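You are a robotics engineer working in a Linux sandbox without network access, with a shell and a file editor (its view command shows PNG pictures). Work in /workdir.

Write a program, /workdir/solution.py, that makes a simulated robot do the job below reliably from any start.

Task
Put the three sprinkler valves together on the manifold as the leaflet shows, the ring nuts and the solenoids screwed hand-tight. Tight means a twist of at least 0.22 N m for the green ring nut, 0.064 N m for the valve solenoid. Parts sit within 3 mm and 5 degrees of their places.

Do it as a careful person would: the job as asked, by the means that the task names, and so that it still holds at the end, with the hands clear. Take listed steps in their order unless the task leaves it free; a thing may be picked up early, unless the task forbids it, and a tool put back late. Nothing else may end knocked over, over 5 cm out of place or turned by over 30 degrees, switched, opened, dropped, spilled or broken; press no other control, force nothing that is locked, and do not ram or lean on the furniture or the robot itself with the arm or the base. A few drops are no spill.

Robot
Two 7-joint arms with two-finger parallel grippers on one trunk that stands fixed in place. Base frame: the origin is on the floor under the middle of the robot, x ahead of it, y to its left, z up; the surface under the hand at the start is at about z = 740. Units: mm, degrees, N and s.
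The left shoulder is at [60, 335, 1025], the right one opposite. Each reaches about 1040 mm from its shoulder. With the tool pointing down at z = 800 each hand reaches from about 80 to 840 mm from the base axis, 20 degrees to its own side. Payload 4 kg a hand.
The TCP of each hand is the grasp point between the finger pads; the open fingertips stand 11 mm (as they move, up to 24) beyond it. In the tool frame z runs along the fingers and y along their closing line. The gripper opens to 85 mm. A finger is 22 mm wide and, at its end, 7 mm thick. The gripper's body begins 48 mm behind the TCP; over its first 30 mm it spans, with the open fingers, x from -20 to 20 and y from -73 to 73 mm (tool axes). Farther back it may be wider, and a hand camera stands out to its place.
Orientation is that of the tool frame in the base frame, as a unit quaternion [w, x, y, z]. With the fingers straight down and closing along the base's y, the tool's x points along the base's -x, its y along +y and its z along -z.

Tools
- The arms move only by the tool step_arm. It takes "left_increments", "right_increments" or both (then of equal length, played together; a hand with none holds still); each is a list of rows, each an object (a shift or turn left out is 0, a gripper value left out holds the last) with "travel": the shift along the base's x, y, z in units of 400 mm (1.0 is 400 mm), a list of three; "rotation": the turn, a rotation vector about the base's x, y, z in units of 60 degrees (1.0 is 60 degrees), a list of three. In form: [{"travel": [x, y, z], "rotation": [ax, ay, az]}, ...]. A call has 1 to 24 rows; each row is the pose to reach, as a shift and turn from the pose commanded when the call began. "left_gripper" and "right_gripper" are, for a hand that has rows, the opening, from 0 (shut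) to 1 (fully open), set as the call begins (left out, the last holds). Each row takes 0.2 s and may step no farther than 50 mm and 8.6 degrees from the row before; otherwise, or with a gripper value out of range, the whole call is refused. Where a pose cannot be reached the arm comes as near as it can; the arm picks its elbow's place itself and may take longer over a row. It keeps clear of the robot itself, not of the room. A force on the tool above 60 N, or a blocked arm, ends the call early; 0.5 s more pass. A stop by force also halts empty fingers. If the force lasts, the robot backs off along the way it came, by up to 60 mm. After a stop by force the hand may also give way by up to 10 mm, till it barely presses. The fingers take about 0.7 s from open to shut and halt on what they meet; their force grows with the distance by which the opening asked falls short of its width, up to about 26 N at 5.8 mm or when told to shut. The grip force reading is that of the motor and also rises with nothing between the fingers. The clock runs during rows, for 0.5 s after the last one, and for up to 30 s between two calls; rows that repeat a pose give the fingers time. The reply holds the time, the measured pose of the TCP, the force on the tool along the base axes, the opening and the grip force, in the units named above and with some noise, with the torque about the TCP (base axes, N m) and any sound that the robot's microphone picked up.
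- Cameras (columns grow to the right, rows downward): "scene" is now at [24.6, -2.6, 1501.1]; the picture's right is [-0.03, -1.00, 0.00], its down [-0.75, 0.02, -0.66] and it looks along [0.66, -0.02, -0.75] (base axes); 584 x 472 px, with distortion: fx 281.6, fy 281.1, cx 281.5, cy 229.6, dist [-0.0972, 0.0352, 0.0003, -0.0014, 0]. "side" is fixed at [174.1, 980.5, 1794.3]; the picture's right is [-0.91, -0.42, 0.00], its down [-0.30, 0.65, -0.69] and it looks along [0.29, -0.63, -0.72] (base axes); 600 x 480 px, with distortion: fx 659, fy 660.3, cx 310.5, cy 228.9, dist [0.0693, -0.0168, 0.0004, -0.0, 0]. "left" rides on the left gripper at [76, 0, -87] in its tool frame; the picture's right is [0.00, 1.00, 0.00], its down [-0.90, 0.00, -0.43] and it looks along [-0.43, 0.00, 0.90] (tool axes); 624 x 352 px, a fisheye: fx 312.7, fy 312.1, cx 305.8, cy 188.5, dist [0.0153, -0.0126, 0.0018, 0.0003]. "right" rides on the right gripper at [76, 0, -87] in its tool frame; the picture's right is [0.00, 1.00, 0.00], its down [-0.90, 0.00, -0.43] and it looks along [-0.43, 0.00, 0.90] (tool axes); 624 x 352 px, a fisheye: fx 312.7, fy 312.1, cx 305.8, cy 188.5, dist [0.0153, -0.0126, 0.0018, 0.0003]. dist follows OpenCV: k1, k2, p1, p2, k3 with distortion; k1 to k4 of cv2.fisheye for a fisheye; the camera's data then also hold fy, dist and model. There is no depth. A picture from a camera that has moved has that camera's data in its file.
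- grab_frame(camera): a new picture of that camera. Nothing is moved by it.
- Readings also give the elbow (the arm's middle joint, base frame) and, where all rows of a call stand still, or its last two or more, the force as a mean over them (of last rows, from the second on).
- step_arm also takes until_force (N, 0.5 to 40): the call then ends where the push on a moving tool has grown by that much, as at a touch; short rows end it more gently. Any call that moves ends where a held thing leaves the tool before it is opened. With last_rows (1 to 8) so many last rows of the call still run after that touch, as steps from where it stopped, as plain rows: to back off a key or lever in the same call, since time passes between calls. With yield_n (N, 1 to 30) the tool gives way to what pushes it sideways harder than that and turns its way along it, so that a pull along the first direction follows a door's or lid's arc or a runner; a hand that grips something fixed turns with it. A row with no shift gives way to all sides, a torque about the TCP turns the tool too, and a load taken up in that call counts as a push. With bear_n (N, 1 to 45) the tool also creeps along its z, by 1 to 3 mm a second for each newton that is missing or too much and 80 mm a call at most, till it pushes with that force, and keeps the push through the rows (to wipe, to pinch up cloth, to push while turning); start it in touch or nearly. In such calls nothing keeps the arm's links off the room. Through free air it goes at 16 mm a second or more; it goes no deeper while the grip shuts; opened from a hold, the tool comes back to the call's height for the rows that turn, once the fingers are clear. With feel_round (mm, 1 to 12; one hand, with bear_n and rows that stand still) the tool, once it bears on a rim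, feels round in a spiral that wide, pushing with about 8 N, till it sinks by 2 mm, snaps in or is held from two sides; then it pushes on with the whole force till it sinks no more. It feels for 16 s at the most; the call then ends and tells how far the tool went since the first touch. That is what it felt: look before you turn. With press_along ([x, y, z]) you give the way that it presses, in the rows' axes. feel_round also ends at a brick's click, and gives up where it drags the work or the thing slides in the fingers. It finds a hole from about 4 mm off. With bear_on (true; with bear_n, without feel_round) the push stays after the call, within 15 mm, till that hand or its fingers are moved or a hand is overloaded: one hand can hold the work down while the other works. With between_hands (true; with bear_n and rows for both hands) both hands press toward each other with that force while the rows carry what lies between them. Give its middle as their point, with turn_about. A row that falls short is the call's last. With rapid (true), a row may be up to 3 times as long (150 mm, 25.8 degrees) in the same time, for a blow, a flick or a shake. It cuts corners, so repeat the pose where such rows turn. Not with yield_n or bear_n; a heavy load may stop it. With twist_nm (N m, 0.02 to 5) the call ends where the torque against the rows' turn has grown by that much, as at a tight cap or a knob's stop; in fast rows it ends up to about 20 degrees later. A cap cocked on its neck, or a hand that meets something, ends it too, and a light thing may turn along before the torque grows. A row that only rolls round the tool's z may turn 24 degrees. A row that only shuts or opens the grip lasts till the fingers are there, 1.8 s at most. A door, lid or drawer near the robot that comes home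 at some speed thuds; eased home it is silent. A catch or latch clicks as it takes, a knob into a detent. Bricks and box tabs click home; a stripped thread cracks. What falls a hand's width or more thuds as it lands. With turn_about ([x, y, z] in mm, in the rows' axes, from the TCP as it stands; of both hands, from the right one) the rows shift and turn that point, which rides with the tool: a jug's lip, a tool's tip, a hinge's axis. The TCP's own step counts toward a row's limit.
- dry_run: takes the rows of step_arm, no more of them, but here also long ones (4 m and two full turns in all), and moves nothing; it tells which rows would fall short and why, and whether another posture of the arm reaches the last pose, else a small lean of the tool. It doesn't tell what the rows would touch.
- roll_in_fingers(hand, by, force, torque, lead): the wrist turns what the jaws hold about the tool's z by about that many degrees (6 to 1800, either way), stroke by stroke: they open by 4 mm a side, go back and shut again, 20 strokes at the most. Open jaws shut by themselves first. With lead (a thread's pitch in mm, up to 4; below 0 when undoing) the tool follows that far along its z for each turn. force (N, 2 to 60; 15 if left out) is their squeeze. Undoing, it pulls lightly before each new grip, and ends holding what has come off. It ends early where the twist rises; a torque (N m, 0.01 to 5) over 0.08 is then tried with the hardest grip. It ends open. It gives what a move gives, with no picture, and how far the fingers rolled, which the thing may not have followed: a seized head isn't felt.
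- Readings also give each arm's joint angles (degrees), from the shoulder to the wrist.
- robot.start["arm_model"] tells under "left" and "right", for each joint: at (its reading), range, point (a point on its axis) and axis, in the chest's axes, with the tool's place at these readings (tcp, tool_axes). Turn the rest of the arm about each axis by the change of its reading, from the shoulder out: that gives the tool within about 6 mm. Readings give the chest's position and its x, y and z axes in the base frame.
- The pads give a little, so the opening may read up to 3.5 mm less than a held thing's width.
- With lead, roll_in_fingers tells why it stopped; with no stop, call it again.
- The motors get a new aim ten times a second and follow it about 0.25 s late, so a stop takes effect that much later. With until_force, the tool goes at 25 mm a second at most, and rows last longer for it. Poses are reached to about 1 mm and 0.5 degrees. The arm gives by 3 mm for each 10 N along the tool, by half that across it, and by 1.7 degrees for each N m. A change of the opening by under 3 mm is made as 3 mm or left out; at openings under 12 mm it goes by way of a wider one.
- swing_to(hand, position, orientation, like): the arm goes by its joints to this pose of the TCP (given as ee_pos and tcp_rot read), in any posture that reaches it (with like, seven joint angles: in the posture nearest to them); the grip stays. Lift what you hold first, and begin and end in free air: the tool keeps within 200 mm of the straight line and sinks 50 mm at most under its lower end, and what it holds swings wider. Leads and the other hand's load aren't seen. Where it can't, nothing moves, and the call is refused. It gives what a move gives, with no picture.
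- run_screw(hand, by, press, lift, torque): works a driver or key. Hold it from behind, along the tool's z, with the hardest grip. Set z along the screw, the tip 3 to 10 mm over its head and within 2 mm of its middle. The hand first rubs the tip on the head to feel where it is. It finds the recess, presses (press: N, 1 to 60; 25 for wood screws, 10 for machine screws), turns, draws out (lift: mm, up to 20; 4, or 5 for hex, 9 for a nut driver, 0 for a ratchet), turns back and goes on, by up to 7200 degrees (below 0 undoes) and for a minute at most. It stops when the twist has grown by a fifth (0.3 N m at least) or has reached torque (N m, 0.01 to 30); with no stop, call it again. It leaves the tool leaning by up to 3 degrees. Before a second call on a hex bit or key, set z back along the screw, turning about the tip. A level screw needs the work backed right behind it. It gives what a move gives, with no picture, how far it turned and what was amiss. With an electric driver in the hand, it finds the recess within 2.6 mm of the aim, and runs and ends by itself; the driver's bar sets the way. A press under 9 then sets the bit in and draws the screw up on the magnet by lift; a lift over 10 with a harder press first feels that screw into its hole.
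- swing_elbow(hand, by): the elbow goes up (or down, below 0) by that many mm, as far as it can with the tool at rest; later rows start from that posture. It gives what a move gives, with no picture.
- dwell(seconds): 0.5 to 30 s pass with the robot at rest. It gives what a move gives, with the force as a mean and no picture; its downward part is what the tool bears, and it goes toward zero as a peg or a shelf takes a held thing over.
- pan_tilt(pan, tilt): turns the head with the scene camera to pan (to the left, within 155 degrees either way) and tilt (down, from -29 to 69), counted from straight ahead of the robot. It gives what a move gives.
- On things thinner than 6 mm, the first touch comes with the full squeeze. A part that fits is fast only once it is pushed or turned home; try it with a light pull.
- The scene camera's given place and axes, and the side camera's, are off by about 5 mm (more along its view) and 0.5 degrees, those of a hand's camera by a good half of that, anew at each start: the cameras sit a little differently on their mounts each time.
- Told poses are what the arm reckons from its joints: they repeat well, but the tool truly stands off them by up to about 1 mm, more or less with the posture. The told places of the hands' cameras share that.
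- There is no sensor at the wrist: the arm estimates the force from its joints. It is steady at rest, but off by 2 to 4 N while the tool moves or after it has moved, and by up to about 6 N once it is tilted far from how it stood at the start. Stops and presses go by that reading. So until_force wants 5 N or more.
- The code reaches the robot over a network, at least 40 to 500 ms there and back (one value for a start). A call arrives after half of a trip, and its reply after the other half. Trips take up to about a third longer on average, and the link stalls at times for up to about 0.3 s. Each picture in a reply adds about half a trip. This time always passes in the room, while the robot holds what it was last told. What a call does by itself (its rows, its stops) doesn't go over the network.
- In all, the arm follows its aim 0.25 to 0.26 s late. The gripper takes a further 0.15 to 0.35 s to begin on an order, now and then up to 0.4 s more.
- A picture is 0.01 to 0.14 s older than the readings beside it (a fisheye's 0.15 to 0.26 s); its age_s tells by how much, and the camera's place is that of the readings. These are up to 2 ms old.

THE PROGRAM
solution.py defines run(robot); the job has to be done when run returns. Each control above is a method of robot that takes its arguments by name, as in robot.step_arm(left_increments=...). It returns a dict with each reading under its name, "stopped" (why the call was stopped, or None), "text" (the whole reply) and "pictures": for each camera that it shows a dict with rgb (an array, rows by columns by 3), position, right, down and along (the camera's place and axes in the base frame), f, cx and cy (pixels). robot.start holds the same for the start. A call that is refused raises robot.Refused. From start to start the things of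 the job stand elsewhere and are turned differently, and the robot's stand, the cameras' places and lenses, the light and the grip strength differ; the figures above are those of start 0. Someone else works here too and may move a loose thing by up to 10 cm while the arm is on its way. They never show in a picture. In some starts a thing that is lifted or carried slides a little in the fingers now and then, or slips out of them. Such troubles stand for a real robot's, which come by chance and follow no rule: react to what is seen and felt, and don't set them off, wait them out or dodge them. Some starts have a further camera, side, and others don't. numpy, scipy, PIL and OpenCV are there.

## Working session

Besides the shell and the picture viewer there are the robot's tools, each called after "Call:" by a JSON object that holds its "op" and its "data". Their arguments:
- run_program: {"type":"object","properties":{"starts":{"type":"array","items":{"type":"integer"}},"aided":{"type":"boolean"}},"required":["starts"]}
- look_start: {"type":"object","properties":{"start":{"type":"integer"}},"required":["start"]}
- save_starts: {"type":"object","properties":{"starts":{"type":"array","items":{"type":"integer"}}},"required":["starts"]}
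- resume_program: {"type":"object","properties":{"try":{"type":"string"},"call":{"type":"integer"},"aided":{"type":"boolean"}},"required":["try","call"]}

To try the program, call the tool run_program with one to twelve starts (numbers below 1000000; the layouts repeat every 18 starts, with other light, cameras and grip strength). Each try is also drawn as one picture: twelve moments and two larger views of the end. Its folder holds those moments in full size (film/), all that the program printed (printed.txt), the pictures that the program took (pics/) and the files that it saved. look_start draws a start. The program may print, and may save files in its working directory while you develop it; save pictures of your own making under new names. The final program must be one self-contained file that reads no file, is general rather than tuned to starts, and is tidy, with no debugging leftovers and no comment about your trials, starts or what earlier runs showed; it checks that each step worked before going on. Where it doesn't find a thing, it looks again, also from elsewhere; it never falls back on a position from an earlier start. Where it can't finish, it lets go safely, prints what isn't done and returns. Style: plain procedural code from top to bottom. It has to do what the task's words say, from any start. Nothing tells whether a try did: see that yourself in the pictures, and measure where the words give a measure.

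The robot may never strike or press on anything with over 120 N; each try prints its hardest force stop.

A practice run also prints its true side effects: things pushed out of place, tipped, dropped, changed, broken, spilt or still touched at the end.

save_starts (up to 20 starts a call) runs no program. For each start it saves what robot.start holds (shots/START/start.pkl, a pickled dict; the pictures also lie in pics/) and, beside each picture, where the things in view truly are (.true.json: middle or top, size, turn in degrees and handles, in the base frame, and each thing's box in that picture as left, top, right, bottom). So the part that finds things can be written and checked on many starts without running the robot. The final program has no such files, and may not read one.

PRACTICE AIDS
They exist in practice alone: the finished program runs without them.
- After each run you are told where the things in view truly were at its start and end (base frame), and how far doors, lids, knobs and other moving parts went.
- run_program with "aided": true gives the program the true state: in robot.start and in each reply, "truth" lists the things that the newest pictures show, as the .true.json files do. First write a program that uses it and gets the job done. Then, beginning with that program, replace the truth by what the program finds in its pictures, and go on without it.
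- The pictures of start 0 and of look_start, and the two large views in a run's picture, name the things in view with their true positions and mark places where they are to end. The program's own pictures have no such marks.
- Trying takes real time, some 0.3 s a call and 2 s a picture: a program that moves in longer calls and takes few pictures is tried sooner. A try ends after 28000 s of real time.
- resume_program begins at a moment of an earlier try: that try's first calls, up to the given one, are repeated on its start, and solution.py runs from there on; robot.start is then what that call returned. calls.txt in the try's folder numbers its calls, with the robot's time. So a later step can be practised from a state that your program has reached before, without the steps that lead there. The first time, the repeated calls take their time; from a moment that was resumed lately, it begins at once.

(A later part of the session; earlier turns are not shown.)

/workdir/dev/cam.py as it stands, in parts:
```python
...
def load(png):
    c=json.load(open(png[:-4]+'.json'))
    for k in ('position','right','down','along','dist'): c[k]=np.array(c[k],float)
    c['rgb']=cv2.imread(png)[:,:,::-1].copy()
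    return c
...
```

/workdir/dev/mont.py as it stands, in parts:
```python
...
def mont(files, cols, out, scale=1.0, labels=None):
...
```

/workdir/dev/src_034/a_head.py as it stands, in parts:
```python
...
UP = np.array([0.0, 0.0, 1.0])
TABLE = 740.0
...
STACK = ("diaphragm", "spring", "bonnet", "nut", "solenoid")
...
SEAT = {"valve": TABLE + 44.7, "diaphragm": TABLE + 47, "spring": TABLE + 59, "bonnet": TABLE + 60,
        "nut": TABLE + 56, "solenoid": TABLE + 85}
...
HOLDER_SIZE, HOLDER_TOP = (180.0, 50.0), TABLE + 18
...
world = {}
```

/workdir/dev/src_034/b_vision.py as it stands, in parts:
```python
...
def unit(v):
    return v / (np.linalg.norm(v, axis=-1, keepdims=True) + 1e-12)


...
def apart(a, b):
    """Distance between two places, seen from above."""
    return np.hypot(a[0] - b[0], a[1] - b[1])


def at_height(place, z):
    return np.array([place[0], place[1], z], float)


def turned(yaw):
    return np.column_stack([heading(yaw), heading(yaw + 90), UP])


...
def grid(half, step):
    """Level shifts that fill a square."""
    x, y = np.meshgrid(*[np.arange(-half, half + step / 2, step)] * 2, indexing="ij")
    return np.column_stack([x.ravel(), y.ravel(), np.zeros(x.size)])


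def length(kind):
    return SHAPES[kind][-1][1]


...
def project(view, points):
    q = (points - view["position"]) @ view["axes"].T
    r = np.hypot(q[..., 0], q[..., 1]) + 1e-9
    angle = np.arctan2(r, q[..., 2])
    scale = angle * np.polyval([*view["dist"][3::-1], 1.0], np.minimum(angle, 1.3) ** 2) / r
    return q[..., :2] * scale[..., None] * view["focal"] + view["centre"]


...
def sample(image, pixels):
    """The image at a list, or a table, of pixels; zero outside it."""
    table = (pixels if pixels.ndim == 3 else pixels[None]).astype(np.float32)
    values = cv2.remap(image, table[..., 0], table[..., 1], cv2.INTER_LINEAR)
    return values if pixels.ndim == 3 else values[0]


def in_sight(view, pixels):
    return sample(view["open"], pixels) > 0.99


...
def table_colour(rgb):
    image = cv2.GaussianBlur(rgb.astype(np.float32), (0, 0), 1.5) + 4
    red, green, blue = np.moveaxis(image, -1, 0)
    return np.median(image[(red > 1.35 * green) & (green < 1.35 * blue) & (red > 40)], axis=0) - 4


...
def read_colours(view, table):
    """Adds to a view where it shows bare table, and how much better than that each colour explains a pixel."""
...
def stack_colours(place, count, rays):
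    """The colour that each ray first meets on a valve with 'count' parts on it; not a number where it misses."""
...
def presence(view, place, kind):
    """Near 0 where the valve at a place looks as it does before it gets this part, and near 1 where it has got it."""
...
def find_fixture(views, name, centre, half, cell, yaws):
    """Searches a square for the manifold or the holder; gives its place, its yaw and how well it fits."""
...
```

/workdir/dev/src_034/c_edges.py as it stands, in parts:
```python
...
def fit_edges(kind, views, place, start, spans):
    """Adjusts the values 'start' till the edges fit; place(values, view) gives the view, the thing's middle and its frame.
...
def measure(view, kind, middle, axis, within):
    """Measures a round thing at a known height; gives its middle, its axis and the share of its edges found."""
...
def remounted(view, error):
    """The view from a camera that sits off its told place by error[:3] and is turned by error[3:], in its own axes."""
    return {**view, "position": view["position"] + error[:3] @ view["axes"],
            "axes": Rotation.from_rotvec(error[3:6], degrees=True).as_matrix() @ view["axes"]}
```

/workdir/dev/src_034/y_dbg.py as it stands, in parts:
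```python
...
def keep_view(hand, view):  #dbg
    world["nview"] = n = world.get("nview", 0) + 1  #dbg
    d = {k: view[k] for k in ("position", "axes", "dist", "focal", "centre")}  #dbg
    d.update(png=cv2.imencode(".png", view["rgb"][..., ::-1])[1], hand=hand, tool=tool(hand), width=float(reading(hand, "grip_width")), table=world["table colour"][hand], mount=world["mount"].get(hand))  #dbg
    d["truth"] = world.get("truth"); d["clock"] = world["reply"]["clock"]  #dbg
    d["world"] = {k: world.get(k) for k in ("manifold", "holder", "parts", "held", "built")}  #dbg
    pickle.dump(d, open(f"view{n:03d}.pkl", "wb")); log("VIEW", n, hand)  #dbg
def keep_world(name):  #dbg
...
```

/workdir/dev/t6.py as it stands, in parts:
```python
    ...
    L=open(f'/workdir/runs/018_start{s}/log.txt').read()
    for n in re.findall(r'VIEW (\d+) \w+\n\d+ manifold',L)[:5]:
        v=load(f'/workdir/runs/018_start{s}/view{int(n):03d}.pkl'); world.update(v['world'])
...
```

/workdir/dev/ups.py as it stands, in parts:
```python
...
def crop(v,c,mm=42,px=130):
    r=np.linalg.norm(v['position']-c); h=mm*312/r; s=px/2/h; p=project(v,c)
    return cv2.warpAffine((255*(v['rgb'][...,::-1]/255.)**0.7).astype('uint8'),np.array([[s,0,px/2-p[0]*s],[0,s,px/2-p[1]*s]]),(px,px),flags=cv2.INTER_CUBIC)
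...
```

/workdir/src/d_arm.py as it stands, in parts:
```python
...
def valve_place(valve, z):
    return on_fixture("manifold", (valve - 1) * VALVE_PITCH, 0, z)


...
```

```bash
cd /workdir && ls runs/034_start209/pics | grep png | tr '\n' ' '; grep grab_frame runs/034_start209/calls.txt | awk '{print $1}' | tr '\n' ' '; cat dev/ups.py | head -60
```

```text
000_left.png 000_right.png 000_scene.png 000_side.png 008_right.png 013_right.png 023_left.png 028_left.png 032_left.png 037_left.png 045_left.png 050_left.png 054_left.png 061_left.png 066_left.png 071_left.png 078_left.png 090_left.png 1002_left.png 1006_left.png 1011_left.png 1019_right.png 101_left.png 1023_right.png 1032_left.png 1036_left.png 1040_left.png 1044_left.png 1052_right.png 1056_right.png 105_left.png 1065_left.png 1069_left.png 1073_left.png 1077_left.png 1086_right.png 1090_right.png 1099_left.png 1103_left.png 1107_left.png 1111_left.png 1119_right.png 1123_right.png 1132_left.png 1136_left.png 1140_left.png 1144_left.png 117_left.png 128_left.png 133_left.png 145_left.png 155_left.png 162_left.png 175_left.png 186_left.png 210_left.png 217_left.png 236_left.png 247_left.png 257_left.png 277_left.png 284_left.png 296_left.png 306_left.png 312_left.png 330_left.png 342_left.png 352_left.png 356_left.png 369_left.png 378_left.png 382_left.png 400_left.png 410_left.png 420_left.png 431_right.png 435_right.png 440_right.png 447_right.png 451_right.png 457_right.png 484_left.png 494_left.png 504_left.png 515_right.png 542_left.png 552_left.png 562_left.png 571_right.png 598_left.png 608_left.png 618_left.png 641_left.png 650_right.png 677_left.png 687_left.png 697_left.png 701_left.png 705_left.png 717_right.png 721_right.png 730_left.png 734_left.png 738_left.png 742_left.png 751_right.png 755_right.png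 764_left.png 768_left.png 772_left.png 776_left.png 784_right.png 788_right.png 797_left.png 801_left.png 805_left.png 809_left.png 818_right.png 822_right.png 831_left.png 835_left.png 839_left.png 843_left.png 851_right.png 855_right.png 864_left.png 868_left.png 872_left.png 877_left.png 885_right.png 889_right.png 898_left.png 902_left.png 906_left.png 910_left.png 918_right.png 922_right.png 931_left.png 935_left.png 940_left.png 944_left.png 952_right.png 956_right.png 965_left.png 969_left.png 973_left.png 977_left.png 985_right.png 989_right.png 998_left.png 7 11 20 24 28 32 38 42 46 52 56 60 66 76 85 89 99 108 112 122 131 137 149 158 179 185 203 213 222 241 247 259 268 274 291 303 312 316 328 337 341 358 368 377 388 392 396 403 407 413 439 449 458 469 495 505 514 523 549 559 568 590 599 625 635 644 648 652 664 668 677 681 685 689 697 701 710 714 718 722 730 734 743 747 751 755 763 767 776 780 784 788 796 800 809 813 817 821 829 833 842 846 850 854 862 866 875 879 883 887 895 899 908 912 916 920 928 932 941 945 949 953 961 965 974 978 982 986 994 998 1007 1011 1015 1019 1027 1031 1040 1044 1048 1052 1060 1064 1073 1077 1081 1085 exec(open('/workdir/dev/recall.py').read().split("if __name__")[0])
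def upset_cases(runs, maxrange=480, want=lambda t: t['tilt']>10):
    for run in runs:
        for f in sorted(glob.glob(f'/workdir/runs/{run}/view*.pkl')):
            d=pickle.load(open(f,'rb'))
            if d['world']['held'] or not d['truth']: continue
            v=None
            for t in d['truth']:
                kind=t['name'].split()[-1]; c=np.array(t['centre'],float)
                if kind not in STACK[:4] or not want(t) or c[2]>775: continue
                if np.linalg.norm(d['position']-c)>maxrange: continue
                v=v or load(f)
                if in_sight(v,project(v,hull_points(kind,c,UP))).all() and unit(v['position']-c)[2]>0.6: yield f,v,kind,c,t
def crop(v,c,mm=42,px=130):
    r=np.linalg.norm(v['position']-c); h=mm*312/r; s=px/2/h; p=project(v,c)
    return cv2.warpAffine((255*(v['rgb'][...,::-1]/255.)**0.7).astype('uint8'),np.array([[s,0,px/2-p[0]*s],[0,s,px/2-p[1]*s]]),(px,px),flags=cv2.INTER_CUBIC)
if __name__=='__main__':
    ims=[];cnt=collections.Counter()
    for f,v,kind,c,t in upset_cases(sys.argv[1:]):
        r=np.linalg.norm(v['position']-c); key=(f[:-12],tuple(c),r<260); cnt[key]+=1
        if cnt[key]>2: continue
        im=crop(v,c); cv2.putText(im,f"{kind[:3]}{t['tilt']} {r:.0f}",(2,10),0,0.4,(255,255,255)); ims.append(im)
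    print(len(ims),t); mont(ims,8,'dev/m1.png',1)
```

```bash
cd /workdir && cat > /tmp/v.py <<'EOF'
exec(open('/workdir/dev/ups.py').read().split("\nif __name__")[0])
ims=[cv2.imread(f'/workdir/runs/034_start209/pics/{n}_left.png') for n in ('677','687','697','701','705','618')]
mont(ims,2,'dev/m1.png',1)
EOF
python3 /tmp/v.py; sed -n 1,40p dev/recall.py
```

```text
exec(open('/workdir/dev/off.py').read())
import os, collections
def load(f):
    d=pickle.load(open(f,'rb'))
    v=dict(d); v['rgb']=cv2.imdecode(d['png'],1)[...,::-1].copy()
    v['open']=np.pad(np.ones(np.array(v['rgb'].shape[:2])-6,np.float32),3)
    for p in hand_blocks(int(round(d['width'])))[:6]: hide(v,"open",d['tool'][0]+p@d['tool'][1].T)
    read_colours(v,d['table'])
    for p in d['world']['parts'] or []: p.setdefault('floor',TABLE)
    return v
if __name__=='__main__':
  stat=collections.defaultdict(lambda:[0,0]); false=0
  for run in sys.argv[2:]:
    W=sorted(glob.glob(f'/workdir/runs/{run}/world_*.pkl'))
    if not W: continue
    world.clear(); world.update(pickle.load(open(W[0],'rb'))); world['upset']=set(os.environ.get('UPSET','').split())
    for f in sorted(glob.glob(f'/workdir/runs/{run}/view*.pkl')):
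        v=load(f)
        if v['world']['held'] or not v['truth']: continue
        if v['world']['manifold']: world.update(v['world'])
        mark_ground(v, shrunk(world["top"], 6), fixtures()); P=find_on_table(v)
        for t in v['truth']:
            kind=t['name'].split()[-1]; c=np.array(t['centre'],float)
            if kind not in STACK or c[2]>760: continue
            m=match_part(v,kind,c,UP,grid(0,1))
            if m['shown']<0.95 or m['range']>450 or unit(v['position']-c)[2]<0.6: continue
            ok=any(p['kind']==kind and apart(p['at'],c)<12 for p in P); key=(kind,m['range']<260)
            stat[key][0]+=ok; stat[key][1]+=1
            if not ok and sys.argv[1]=='v': print('miss',f[-24:],kind,c,round(m['range']),[(p['kind'],round(p['likeness'],2)) for p in P if apart(p['at'],c)<30])
        for p in P:
            if world["room"][cell_of(p["at"])] < TABLE + 60 and not any(t['name'].endswith(p['kind']) and apart(t['centre'],p['at'])<20 for t in v['truth']):
                false+=1
                if sys.argv[1]=='v': print('FALSE',f[-24:],p['kind'],p['at'],round(p['likeness'],2),round(p['range']),[t['name'] for t in v['truth'] if apart(t['centre'],p['at'])<40])
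  print(sorted(stat.items()),false)
```

View /workdir/dev/m1.png

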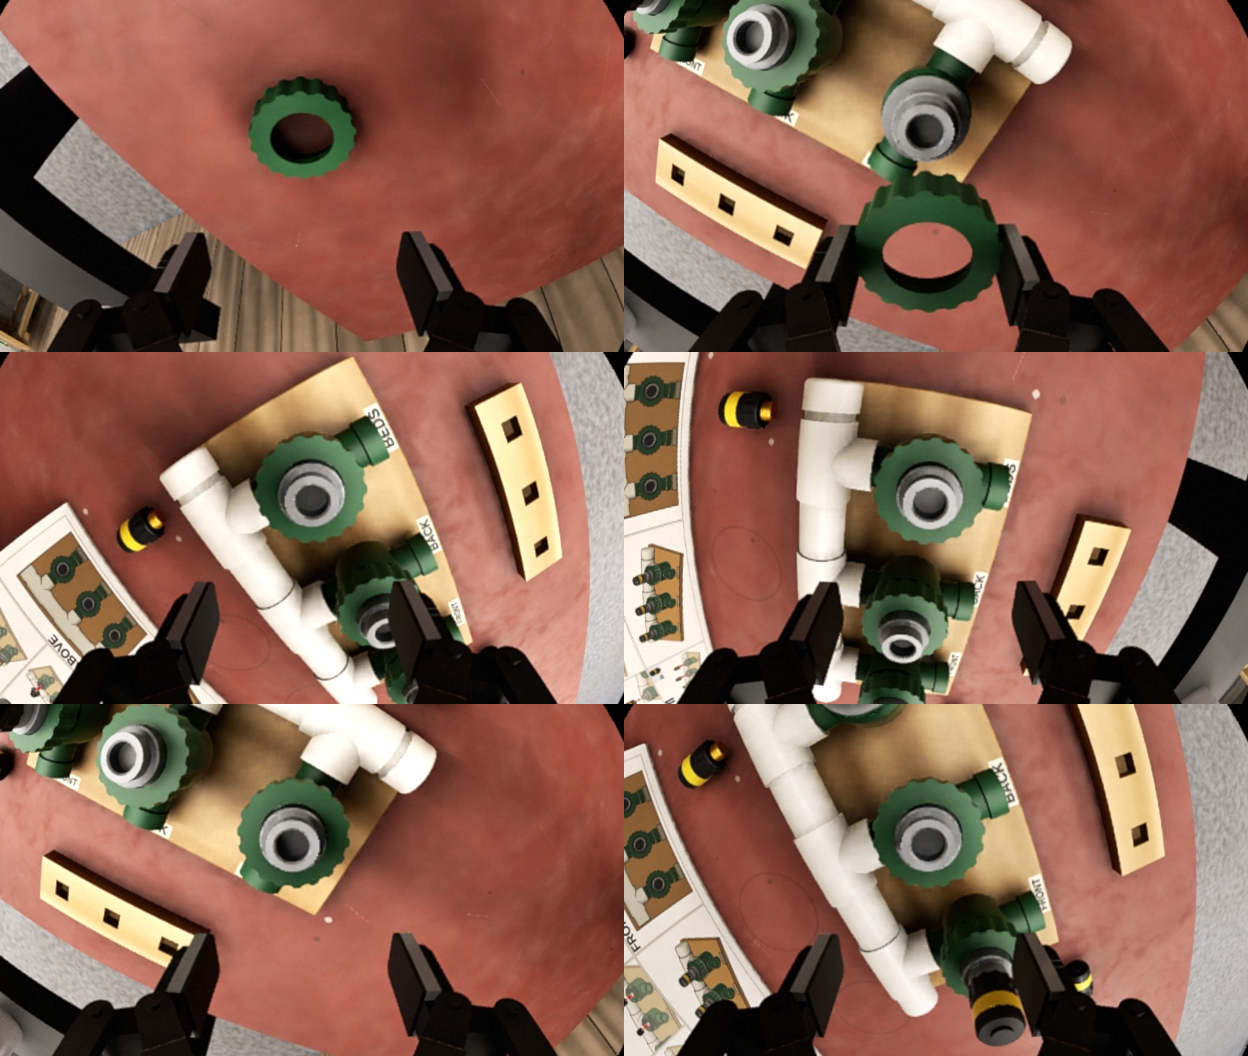

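```bash
cd /workdir && cat > dev/pics.py <<'EOF'
exec(open('/workdir/dev/ups.py').read().split("\nif __name__")[0])
import json
def picview(run,n,table=None,mount=np.zeros(6)):
    f=glob.glob(f'/workdir/runs/{run}/pics/{n}_*.png')[0]; p=json.load(open(f[:-4]+'.json'))
    v={"rgb":cv2.imread(f)[...,::-1].copy(),"position":np.array(p["position"],float),"axes":np.array([p["right"],p["down"],p["along"]],float),"dist":p["dist"],"focal":np.array([p["f"],p["fy"]]),"centre":np.array([p["cx"],p["cy"]])}
    v=remounted(v,mount); v['open']=np.pad(np.ones(np.array(v['rgb'].shape[:2])-6,np.float32),3)
    read_colours(v,table_colour(v['rgb']) if table is None else table); return v
EOF
cat > /tmp/v.py <<'EOF'
exec(open('/workdir/dev/pics.py').read())
np.set_printoptions(precision=1,suppress=True)
R='034_start209'
tb=table_colour(picview(R,'023')['rgb'])
views=[picview(R,n,tb) for n in ('045','050','054','061','066')]
vs=[picview(R,n,tb) for n in ('023','028','032','037')]
world.update(built=[0,0,0])
world['manifold']=find_fixture(vs,'manifold',(550,100),480,4,range(0,360,4)); h=find_fixture(vs,'holder',(550,100),480,4,range(0,180,4))
h=find_fixture(views,'holder',h['at'],230,2,h['yaw']+np.arange(-30,30.1,1.5))
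place=lambda values,view:(remounted(view,values[3:]),at_height(values,HOLDER_TOP),turned(values[2]))
val,sh=fit_edges('holder',views,place,[*h['at'][:2],h['yaw'],*np.zeros(6)],(12,9,6,4,3,2,2)); print(val,sh)
m=val[3:]
for n,kind in (('687','bonnet'),('697','nut'),('701','nut'),('705','nut'),('697','bonnet')):
    v=picview(R,n,tb,m); c,_,s=measure(v,kind,np.array([619,-9,SEAT[kind]+length(kind)/2]),UP,12); print(n,kind,c,round(s,2),round(presence(v,c,'nut'),2))
EOF
python3 /tmp/v.py
echo; for f in runs/03[23]_*/log.txt; do grep -A6 "rolled" $f | grep "on valve" | head -20; done | awk '{print}' | python3 -c "
import sys,re,numpy as np
o={'nut':[],'solenoid':[]}
for l in sys.stdin:
    m=re.search(r'on valve \d (\w+) \[[^\]]*\] \[([^\]]*)\] share (\S+)',l)
    if m and m.group(1) in o: o[m.group(1)].append(np.hypot(*np.array(m.group(2).split(),float)[:2]))
for k,v in o.items(): print(k,len(v),np.round(np.sort(v)[-12:],1))
"
```

```text
[464.4 100.6  90.7   0.5   0.5  -0.1  -0.   -0.5   0.4] 1.0
687 bonnet [620.9 -13.2 816.5] 0.7 0.17
697 nut [618.9  -7.4 805. ] 0.33 0.98
701 nut [618.1  -8.2 805. ] 0.4 0.85
705 nut [619.   -8.3 805. ] 0.45 0.93
697 bonnet [618.7  -8.3 816.5] 0.65 0.93

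nut 67 [2.4 2.4 2.4 2.5 2.6 2.9 2.9 3.  3.1 3.2 3.2 3.6]
solenoid 50 [1.4 1.4 1.4 1.7 1.7 1.8 1.9 1.9 2.3 2.3 2.6 3. ]
```

```bash
cd /workdir && cat > dev/seat.py <<'EOF'
import sys,re,glob,numpy as np,collections
o=collections.defaultdict(list); g=collections.defaultdict(list); mf=[]
for f in sorted(sum((glob.glob(f'/workdir/runs/{b}_*/log.txt') for b in sys.argv[1:]),[])):
    L=open(f).read().split('\n')
    for i,l in enumerate(L):
        m=re.search(r'on valve \d (\w+) \[[^\]]*\] \[([^\]]*)\] share (\S+)',l)
        if m:
            d=np.hypot(*np.array(m.group(2).split(),float)[:2]); p=re.search(r'presence (\w+) (\S+)',L[i+1])
            if p: o[m.group(1)].append((d,float(m.group(3)),float(p.group(2)),f.split('/')[-2],l.split()[0]))
            else: g[m.group(1)].append((d,float(m.group(3))))
        m=re.search(r'^\d+ manifold .*fit: ([\d.]+)',l)
        if m: mf.append(float(m.group(1)))
for k,v in o.items():
    a=np.array([x[:3] for x in v]); print('SEAT',k,len(v),'\n dist',np.round(np.sort(a[:,0])[-8:],1),'\n share',np.sort(a[:,1])[:8],'\n pres',np.sort(a[:,2])[:8])
for k,v in g.items():
    a=np.array(v); print('GUIDE',k,len(v),'\n dist',np.round(np.sort(a[:,0])[-8:],1),'\n share',np.sort(a[:,1])[:8])
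print('manifold fit',np.sort(mf)[:10])
EOF
python3 dev/seat.py 029 030 031 032 033
```

```text
SEAT diaphragm 98 
 dist [1.  1.  1.1 1.1 1.2 1.3 1.3 1.4] 
 share [0.44 0.52 0.55 0.6  0.6  0.61 0.61 0.61] 
 pres [0.6  0.64 0.64 0.69 0.7  0.7  0.71 0.72]
SEAT spring 101 
 dist [1.9 2.  2.  2.  2.1 2.2 2.3 2.4] 
 share [0.34 0.35 0.39 0.39 0.4  0.41 0.41 0.41] 
 pres [0.41 0.42 0.43 0.43 0.45 0.45 0.46 0.47]
SEAT bonnet 98 
 dist [0.8 0.8 0.9 0.9 0.9 0.9 1.  1.1] 
 share [0.55 0.57 0.57 0.57 0.58 0.58 0.58 0.59] 
 pres [0.49 0.53 0.54 0.54 0.55 0.56 0.56 0.56]
SEAT nut 99 
 dist [3.1 3.2 3.2 3.6 3.8 4.  4.2 4.5] 
 share [0.34 0.34 0.35 0.35 0.36 0.36 0.36 0.37] 
 pres [0.84 0.85 0.86 0.86 0.87 0.88 0.88 0.88]
SEAT solenoid 95 
 dist [1.9 1.9 2.3 2.3 2.6 2.6 2.7 3. ] 
 share [0.45 0.5  0.53 0.55 0.56 0.56 0.57 0.57] 
 pres [0.65 0.67 0.68 0.7  0.7  0.71 0.72 0.75]
GUIDE valve 438 
 dist [4.8 5.  5.  5.4 5.4 5.7 5.8 6.2] 
 share [0.36 0.38 0.4  0.4  0.4  0.41 0.41 0.41]
GUIDE diaphragm 111 
 dist [4.3 4.4 4.7 4.7 4.7 4.7 4.9 5.4] 
 share [0.57 0.59 0.59 0.59 0.6  0.6  0.6  0.6 ]
GUIDE bonnet 399 
 dist [5.  5.1 5.1 5.4 5.4 5.6 5.7 7.1] 
 share [0.41 0.45 0.46 0.46 0.47 0.47 0.48 0.48]
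GUIDE solenoid 253 
 dist [3.3 3.3 3.4 3.5 3.7 4.  4.1 4.2] 
 share [0.57 0.58 0.58 0.59 0.59 0.59 0.59 0.59]
manifold fit [0.57 0.58 0.58 0.59 0.59 0.6  0.6  0.61 0.63 0.63]
```

```bash
cd /workdir && cat > dev/seat2.py <<'EOF'
exec(open('/workdir/dev/ups.py').read().split("\nif __name__")[0])
import re
from multiprocessing import Pool
def one(f):
    out=[]; L=open(f).read().split('\n'); n=None
    for i,l in enumerate(L):
        m=re.search(r'VIEW (\d+)',l)
        if m: n=int(m.group(1))
        m=re.search(r'on valve (\d) (\w+) ',l)
        if m and 'presence' in L[i+1]:
            valve,kind=int(m.group(1)),m.group(2)
            v=load(f[:-7]+f'view{n:03d}.pkl'); world.update(v['world'])
            for k in (kind,)+STACK[STACK.index(kind)+1:][:1]:
                c,_,s=measure(v,k,valve_place(valve,SEAT[k]+length(k)/2),UP,4)
                out.append((k,k==kind,s,apart(c,valve_place(valve,0)),presence(v,c,k),f[:-7]+f'view{n:03d}.pkl',valve,c))
    return out
if __name__=='__main__':
    F=sorted(sum((glob.glob(f'/workdir/runs/{b}_*/log.txt') for b in sys.argv[1:]),[]))
    R=sum(Pool(8).map(one,F),[]); pickle.dump(R,open('/workdir/dev/seat2.pkl','wb'))
    for k in STACK:
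        for there in (True,False):
            a=np.array([r[2:5] for r in R if r[0]==k and r[1]==there])
            if len(a): print(k,there,len(a),'share',np.round(np.percentile(a[:,0],[0,5,50,95,100]),2),'pres',np.round(np.percentile(a[:,2],[0,5,50,95,100]),2))
EOF
nproc; time python3 dev/seat2.py 027 029 030 031 032 033
```

```text
2
diaphragm True 134 share [0.4 0.6 0.7 0.8 0.8] pres [0.6 0.7 0.8 1.  1. ]
spring True 137 share [0.3 0.4 0.5 0.7 0.7] pres [0.4 0.5 0.7 1.2 1.3]
spring False 134 share [0.1 0.2 0.2 0.4 0.4] pres [-0.2 -0.2  0.1  0.4  0.6]
bonnet True 134 share [0.6 0.6 0.7 0.7 0.8] pres [0.5 0.6 0.7 0.8 0.9]
bonnet False 137 share [0.2 0.3 0.4 0.5 0.5] pres [-0.1 -0.   0.1  0.2  0.3]
nut True 135 share [0.3 0.4 0.4 0.5 0.5] pres [0.8 0.9 0.9 1.  1.1]
nut False 134 share [0.2 0.3 0.3 0.4 0.5] pres [0.1 0.2 0.3 0.3 0.4]
solenoid True 130 share [0.5 0.6 0.7 0.7 0.8] pres [0.7 0.7 1.  1.1 1.1]
solenoid False 135 share [0.2 0.2 0.3 0.4 0.4] pres [0.2 0.2 0.3 0.5 0.6]
real	1m17.810s
user	2m31.375s
sys	0m2.105s
```

```bash
cd /workdir && cat > /tmp/v.py <<'EOF'
exec(open('/workdir/dev/ups.py').read().split("\nif __name__")[0])
R=pickle.load(open('/workdir/dev/seat2.pkl','rb'))
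np.set_printoptions(precision=2,suppress=True,linewidth=200)
for k in STACK:
    for there in (True,False):
        a=np.array([r[2:5] for r in R if r[0]==k and r[1]==there])
        if not len(a): continue
        s=np.sort(a[:,0]*a[:,2]); p=np.sort(a[:,2]); h=np.sort(a[:,0])
        print(k,there,'prod',s[:6] if there else s[-6:],'pres',p[:6] if there else p[-6:],'share',h[:6] if there else h[-6:])
ims=[]
for there,sg in ((True,1),(False,-1)):
    for r in sorted([r for r in R if r[0]=='spring' and r[1]==there],key=lambda r:sg*r[4])[:12]:
        v=load(r[5]); im=crop(v,r[7],22,200); cv2.putText(im,f"{there} s{r[2]:.2f} p{r[4]:.2f} {r[5][-15:-12]}",(2,12),0,0.45,(0,255,255)); ims.append(im)
mont(ims,6,'dev/m1.png',1)
EOF
python3 /tmp/v.py
```

```text
diaphragm True prod [0.38 0.39 0.4  0.42 0.43 0.43] pres [0.6  0.64 0.64 0.69 0.7  0.7 ] share [0.44 0.49 0.52 0.55 0.55 0.57]
spring True prod [0.15 0.19 0.2  0.2  0.2  0.21] pres [0.41 0.42 0.43 0.43 0.45 0.45] share [0.32 0.34 0.35 0.39 0.39 0.4 ]
spring False prod [0.12 0.12 0.13 0.14 0.15 0.2 ] pres [0.43 0.45 0.47 0.48 0.55 0.58] share [0.36 0.36 0.36 0.36 0.36 0.39]
bonnet True prod [0.31 0.31 0.32 0.32 0.32 0.33] pres [0.49 0.53 0.54 0.54 0.55 0.55] share [0.55 0.56 0.57 0.57 0.57 0.58]
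bonnet False prod [0.1  0.1  0.1  0.12 0.13 0.13] pres [0.22 0.24 0.25 0.26 0.26 0.32] share [0.49 0.49 0.49 0.5  0.53 0.53]
nut True prod [0.31 0.31 0.31 0.32 0.32 0.32] pres [0.84 0.85 0.86 0.86 0.86 0.87] share [0.34 0.34 0.34 0.35 0.35 0.35]
nut False prod [0.12 0.12 0.12 0.13 0.14 0.15] pres [0.31 0.32 0.33 0.34 0.36 0.39] share [0.41 0.41 0.43 0.43 0.46 0.49]
solenoid True prod [0.3  0.41 0.42 0.43 0.43 0.44] pres [0.65 0.65 0.67 0.67 0.68 0.69] share [0.45 0.5  0.53 0.54 0.55 0.56]
solenoid False prod [0.19 0.19 0.19 0.2  0.22 0.23] pres [0.51 0.52 0.52 0.55 0.56 0.57] share [0.38 0.38 0.38 0.38 0.38 0.42]
```

View /workdir/dev/m1.png

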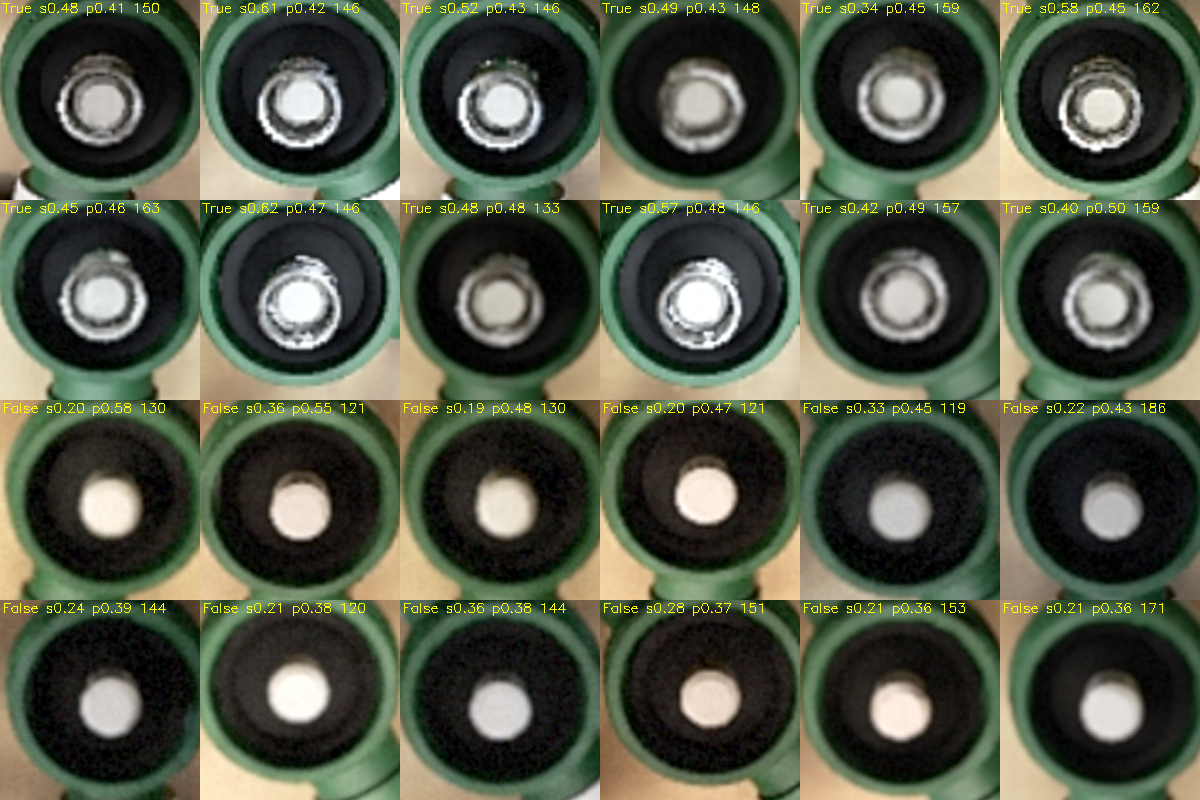

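```bash
cd /workdir && cat > dev/seat3.py <<'EOF'
exec(open('/workdir/dev/ups.py').read().split("\nif __name__")[0])
from multiprocessing import Pool
R=pickle.load(open('/workdir/dev/seat2.pkl','rb'))
REF={'diaphragm':'valve','spring':'valve','bonnet':'bonnet','nut':'bonnet','solenoid':'nut'}
def one(r):
    k,there,_,_,_,f,valve,_=r
    v=load(f); world.update(v['world']); g=REF[k]
    rng=np.random.default_rng(abs(hash(f))%1000); off=np.r_[rng.uniform(-3.5,3.5,2),0]
    c,_,s=measure(v,g,valve_place(valve,SEAT[g]+length(g)/2)+off,UP,9)
    c2,_,s2=measure(v,k,at_height(c,SEAT[k]+length(k)/2),UP,1)
    return (k,there,s,apart(c,r[7]),presence(v,c,k),s2,apart(c,c2),presence(v,c2,k),f,valve,c)
if __name__=='__main__':
    Q=Pool(2).map(one,R); pickle.dump(Q,open('/workdir/dev/seat3.pkl','wb'))
    np.set_printoptions(precision=2,suppress=True,linewidth=200)
    for k in STACK:
        for there in (True,False):
            a=np.array([r[2:8] for r in Q if r[0]==k and r[1]==there])
            if not len(a): continue
            e=lambda c,low:np.sort(a[:,c])[:5] if low else np.sort(a[:,c])[-5:]
            print(k,there,'refshare',e(0,1),'off',e(1,0),'pres@ref',e(2,there),'\n      share',e(3,there),'ecc',e(4,0),'pres',e(5,there))
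EOF
time python3 dev/seat3.py
```

```text
diaphragm True refshare [0.3  0.31 0.42 0.43 0.43] off [0.74 0.77 0.79 3.12 3.79] pres@ref [0.55 0.62 0.64 0.65 0.69] 
      share [0.33 0.49 0.52 0.53 0.54] ecc [0.74 0.76 0.81 1.35 3.12] pres [0.55 0.6  0.64 0.64 0.69]
spring True refshare [0.32 0.45 0.45 0.45 0.46] off [2.25 2.31 2.44 2.49 4.42] pres@ref [0.22 0.27 0.31 0.36 0.36] 
      share [0.31 0.35 0.36 0.39 0.39] ecc [1.92 1.95 1.98 2.02 2.21] pres [0.41 0.41 0.42 0.45 0.45]
spring False refshare [0.3  0.31 0.42 0.43 0.43] off [3.51 3.56 3.62 3.68 3.96] pres@ref [0.49 0.52 0.53 0.56 0.68] 
      share [0.36 0.36 0.36 0.37 0.4 ] ecc [2.37 2.45 2.54 2.64 2.81] pres [0.55 0.6  0.61 0.66 0.7 ]
bonnet True refshare [0.52 0.56 0.57 0.58 0.58] off [0.02 0.02 0.03 0.06 0.22] pres@ref [0.49 0.53 0.54 0.54 0.55] 
      share [0.56 0.57 0.57 0.57 0.57] ecc [0.02 0.02 0.03 0.08 0.14] pres [0.49 0.53 0.54 0.54 0.55]
bonnet False refshare [0.21 0.26 0.28 0.28 0.29] off [3.95 4.38 5.13 5.4  5.46] pres@ref [0.25 0.26 0.27 0.32 0.32] 
      share [0.5  0.53 0.53 0.53 0.54] ecc [1.66 1.72 1.77 1.78 2.24] pres [0.26 0.27 0.27 0.32 0.32]
nut True refshare [0.48 0.51 0.51 0.53 0.53] off [1.79 2.08 2.11 2.32 2.58] pres@ref [0.82 0.83 0.85 0.86 0.86] 
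      share [0.31 0.32 0.33 0.34 0.34] ecc [2.02 2.12 2.18 2.21 2.57] pres [0.84 0.84 0.86 0.86 0.86]
nut False refshare [0.52 0.56 0.57 0.58 0.58] off [5.57 5.57 5.93 6.93 7.29] pres@ref [0.23 0.24 0.24 0.24 0.27] 
      share [0.4  0.4  0.41 0.41 0.41] ecc [2.65 2.67 2.71 2.72 2.9 ] pres [0.27 0.29 0.29 0.31 0.35]
solenoid True refshare [0.34 0.34 0.36 0.37 0.37] off [1.37 1.74 2.05 2.08 2.56] pres@ref [0.64 0.64 0.66 0.66 0.68] 
      share [0.5  0.5  0.52 0.55 0.56] ecc [1.45 1.73 2.04 2.04 2.55] pres [0.65 0.65 0.67 0.67 0.69]
solenoid False refshare [0.25 0.3  0.31 0.32 0.32] off [7.25 7.29 7.71 8.53 9.54] pres@ref [0.3  0.31 0.31 0.32 0.32] 
      share [0.29 0.3  0.3  0.3  0.3 ] ecc [2.16 2.23 2.28 2.32 2.41] pres [0.35 0.36 0.37 0.39 0.41]
real	2m36.923s
user	4m56.567s
sys	0m11.244s
```

```bash
cd /workdir && cat > dev/seat4.py <<'EOF'
exec(open('/workdir/dev/ups.py').read().split("\nif __name__")[0])
from multiprocessing import Pool
R=pickle.load(open('/workdir/dev/seat2.pkl','rb'))
def raw(view, place, kind):
    targets = at_height(place, TABLE + 70) + grid(45, 1.5)
    rays = targets[:, None] + unit(targets - view["position"])[:, None] * np.arange(-72, 32, 0.8)[:, None]
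    before, after = (stack_colours(place, STACK.index(kind) + more, rays) for more in (0, 1))
    pixels = project(view, targets)
    telling = in_sight(view, pixels) & (np.nansum((after - before) ** 2, axis=1) > 0.1)
    change = (after - before)[telling]
    return np.sum((sample(view["look"], pixels) - before)[telling] * change,axis=1), np.sum(change ** 2,axis=1), targets[telling]-place
def one(r):
    k,there,s,_,_,f,valve,c=r
    v=load(f); world.update(v['world'])
    return (k,there,s,*raw(v,c,k),f)
if __name__=='__main__':
    Q=Pool(2).map(one,R); pickle.dump(Q,open('/workdir/dev/seat4.pkl','wb'))
EOF
time python3 dev/seat4.py; cat > /tmp/v.py <<'EOF'
import pickle,numpy as np
Q=pickle.load(open('/workdir/dev/seat4.pkl','rb'))
np.set_printoptions(precision=2,suppress=True,linewidth=200)
def quad(n,w,t,K=4,clip=None):
    t=t[:,:2]-np.average(t[:,:2],axis=0,weights=w); q=(np.arctan2(t[:,1],t[:,0])%(2*np.pi)//(2*np.pi/K)).astype(int)
    if clip: n=np.clip(n,0,w)
    return np.sort([n[q==i].sum()/(w[q==i].sum()+1e-6) for i in range(K)])
V={'mean':lambda n,w,t:n.sum()/(w.sum()+1),'clip':lambda n,w,t:np.clip(n,0,w).sum()/(w.sum()+1),'median':lambda n,w,t:np.median(n/w),
   'frac.25':lambda n,w,t:np.mean(n/w>0.25),'quadmin':lambda n,w,t:quad(n,w,t)[0],'quad2':lambda n,w,t:quad(n,w,t,4,1)[1],'oct3':lambda n,w,t:quad(n,w,t,8,1)[2]}
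for name,fn in V.items():
    print(name)
    for k in ('diaphragm','spring','bonnet','nut','solenoid'):
        a,b=(np.sort([fn(*r[3:6]) for r in Q if r[0]==k and r[1]==there and r[2]>0.25]) for there in (True,False))
        print('  ',k,a[:6],b[-6:])
EOF
python3 /tmp/v.py
```

```text
mean
   diaphragm [0.6  0.64 0.64 0.69 0.7  0.7 ] []
   spring [0.41 0.42 0.43 0.43 0.45 0.45] [0.35 0.36 0.37 0.38 0.45 0.55]
   bonnet [0.49 0.53 0.54 0.54 0.55 0.55] [0.22 0.24 0.25 0.26 0.26 0.32]
   nut [0.84 0.85 0.86 0.86 0.86 0.87] [0.31 0.32 0.33 0.34 0.36 0.39]
   solenoid [0.65 0.65 0.67 0.67 0.68 0.69] [0.51 0.52 0.52 0.55 0.56 0.57]
clip
   diaphragm [0.65 0.67 0.69 0.72 0.73 0.74] []
   spring [0.45 0.46 0.46 0.47 0.47 0.48] [0.37 0.38 0.38 0.42 0.46 0.46]
   bonnet [0.52 0.55 0.56 0.56 0.56 0.56] [0.3  0.31 0.32 0.32 0.32 0.35]
   nut [0.82 0.84 0.84 0.84 0.85 0.85] [0.3  0.3  0.31 0.32 0.34 0.36]
   solenoid [0.65 0.66 0.67 0.67 0.68 0.68] [0.49 0.49 0.49 0.51 0.52 0.53]
median
   diaphragm [0.82 0.88 0.93 0.94 0.94 0.96] []
   spring [0.4  0.44 0.46 0.46 0.48 0.51] [0.01 0.07 0.19 0.21 0.43 0.43]
   bonnet [0.55 0.55 0.56 0.57 0.57 0.58] [0.03 0.03 0.03 0.1  0.14 0.18]
   nut [0.9  0.91 0.93 0.94 0.94 0.95] [0.23 0.23 0.23 0.23 0.24 0.25]
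   solenoid [0.77 0.8  0.8  0.8  0.83 0.83] [0.65 0.66 0.66 0.66 0.67 0.72]
frac.25
   diaphragm [0.77 0.78 0.79 0.79 0.79 0.8 ] []
   spring [0.52 0.56 0.58 0.59 0.6  0.6 ] [0.42 0.43 0.45 0.5  0.52 0.6 ]
   bonnet [0.68 0.68 0.69 0.69 0.69 0.69] [0.42 0.43 0.44 0.45 0.46 0.49]
   nut [0.87 0.89 0.89 0.9  0.91 0.91] [0.45 0.45 0.45 0.48 0.48 0.52]
   solenoid [0.69 0.69 0.69 0.7  0.71 0.71] [0.6  0.61 0.61 0.62 0.65 0.66]
quadmin
   diaphragm [0.14 0.17 0.19 0.22 0.25 0.28] []
   spring [0.21 0.22 0.23 0.24 0.24 0.25] [0.15 0.16 0.16 0.16 0.17 0.18]
   bonnet [0.21 0.28 0.29 0.3  0.31 0.33] [0.01 0.03 0.05 0.06 0.09 0.1 ]
   nut [0.32 0.34 0.38 0.45 0.46 0.46] [0.2  0.2  0.2  0.21 0.21 0.23]
   solenoid [0.22 0.31 0.36 0.37 0.39 0.41] [0.43 0.43 0.45 0.45 0.46 0.49]
quad2
   diaphragm [0.58 0.59 0.59 0.59 0.59 0.61] []
   spring [0.34 0.4  0.41 0.42 0.44 0.46] [0.36 0.36 0.36 0.39 0.43 0.51]
   bonnet [0.51 0.51 0.52 0.52 0.53 0.54] [0.24 0.24 0.25 0.25 0.27 0.27]
   nut [0.73 0.74 0.75 0.76 0.76 0.76] [0.32 0.34 0.34 0.34 0.35 0.35]
   solenoid [0.42 0.43 0.43 0.49 0.49 0.51] [0.45 0.45 0.46 0.46 0.47 0.5 ]
oct3
   diaphragm [0.5  0.52 0.52 0.55 0.55 0.57] []
   spring [0.31 0.33 0.4  0.41 0.42 0.42] [0.33 0.34 0.34 0.37 0.38 0.45]
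   bonnet [0.48 0.5  0.5  0.5  0.5  0.5 ] [0.18 0.18 0.19 0.22 0.23 0.28]
   nut [0.63 0.7  0.71 0.72 0.72 0.73] [0.2  0.21 0.21 0.22 0.22 0.23]
   solenoid [0.31 0.42 0.45 0.47 0.47 0.48] [0.44 0.44 0.44 0.45 0.46 0.47]
real	1m15.413s
user	2m18.592s
sys	0m7.724s
```

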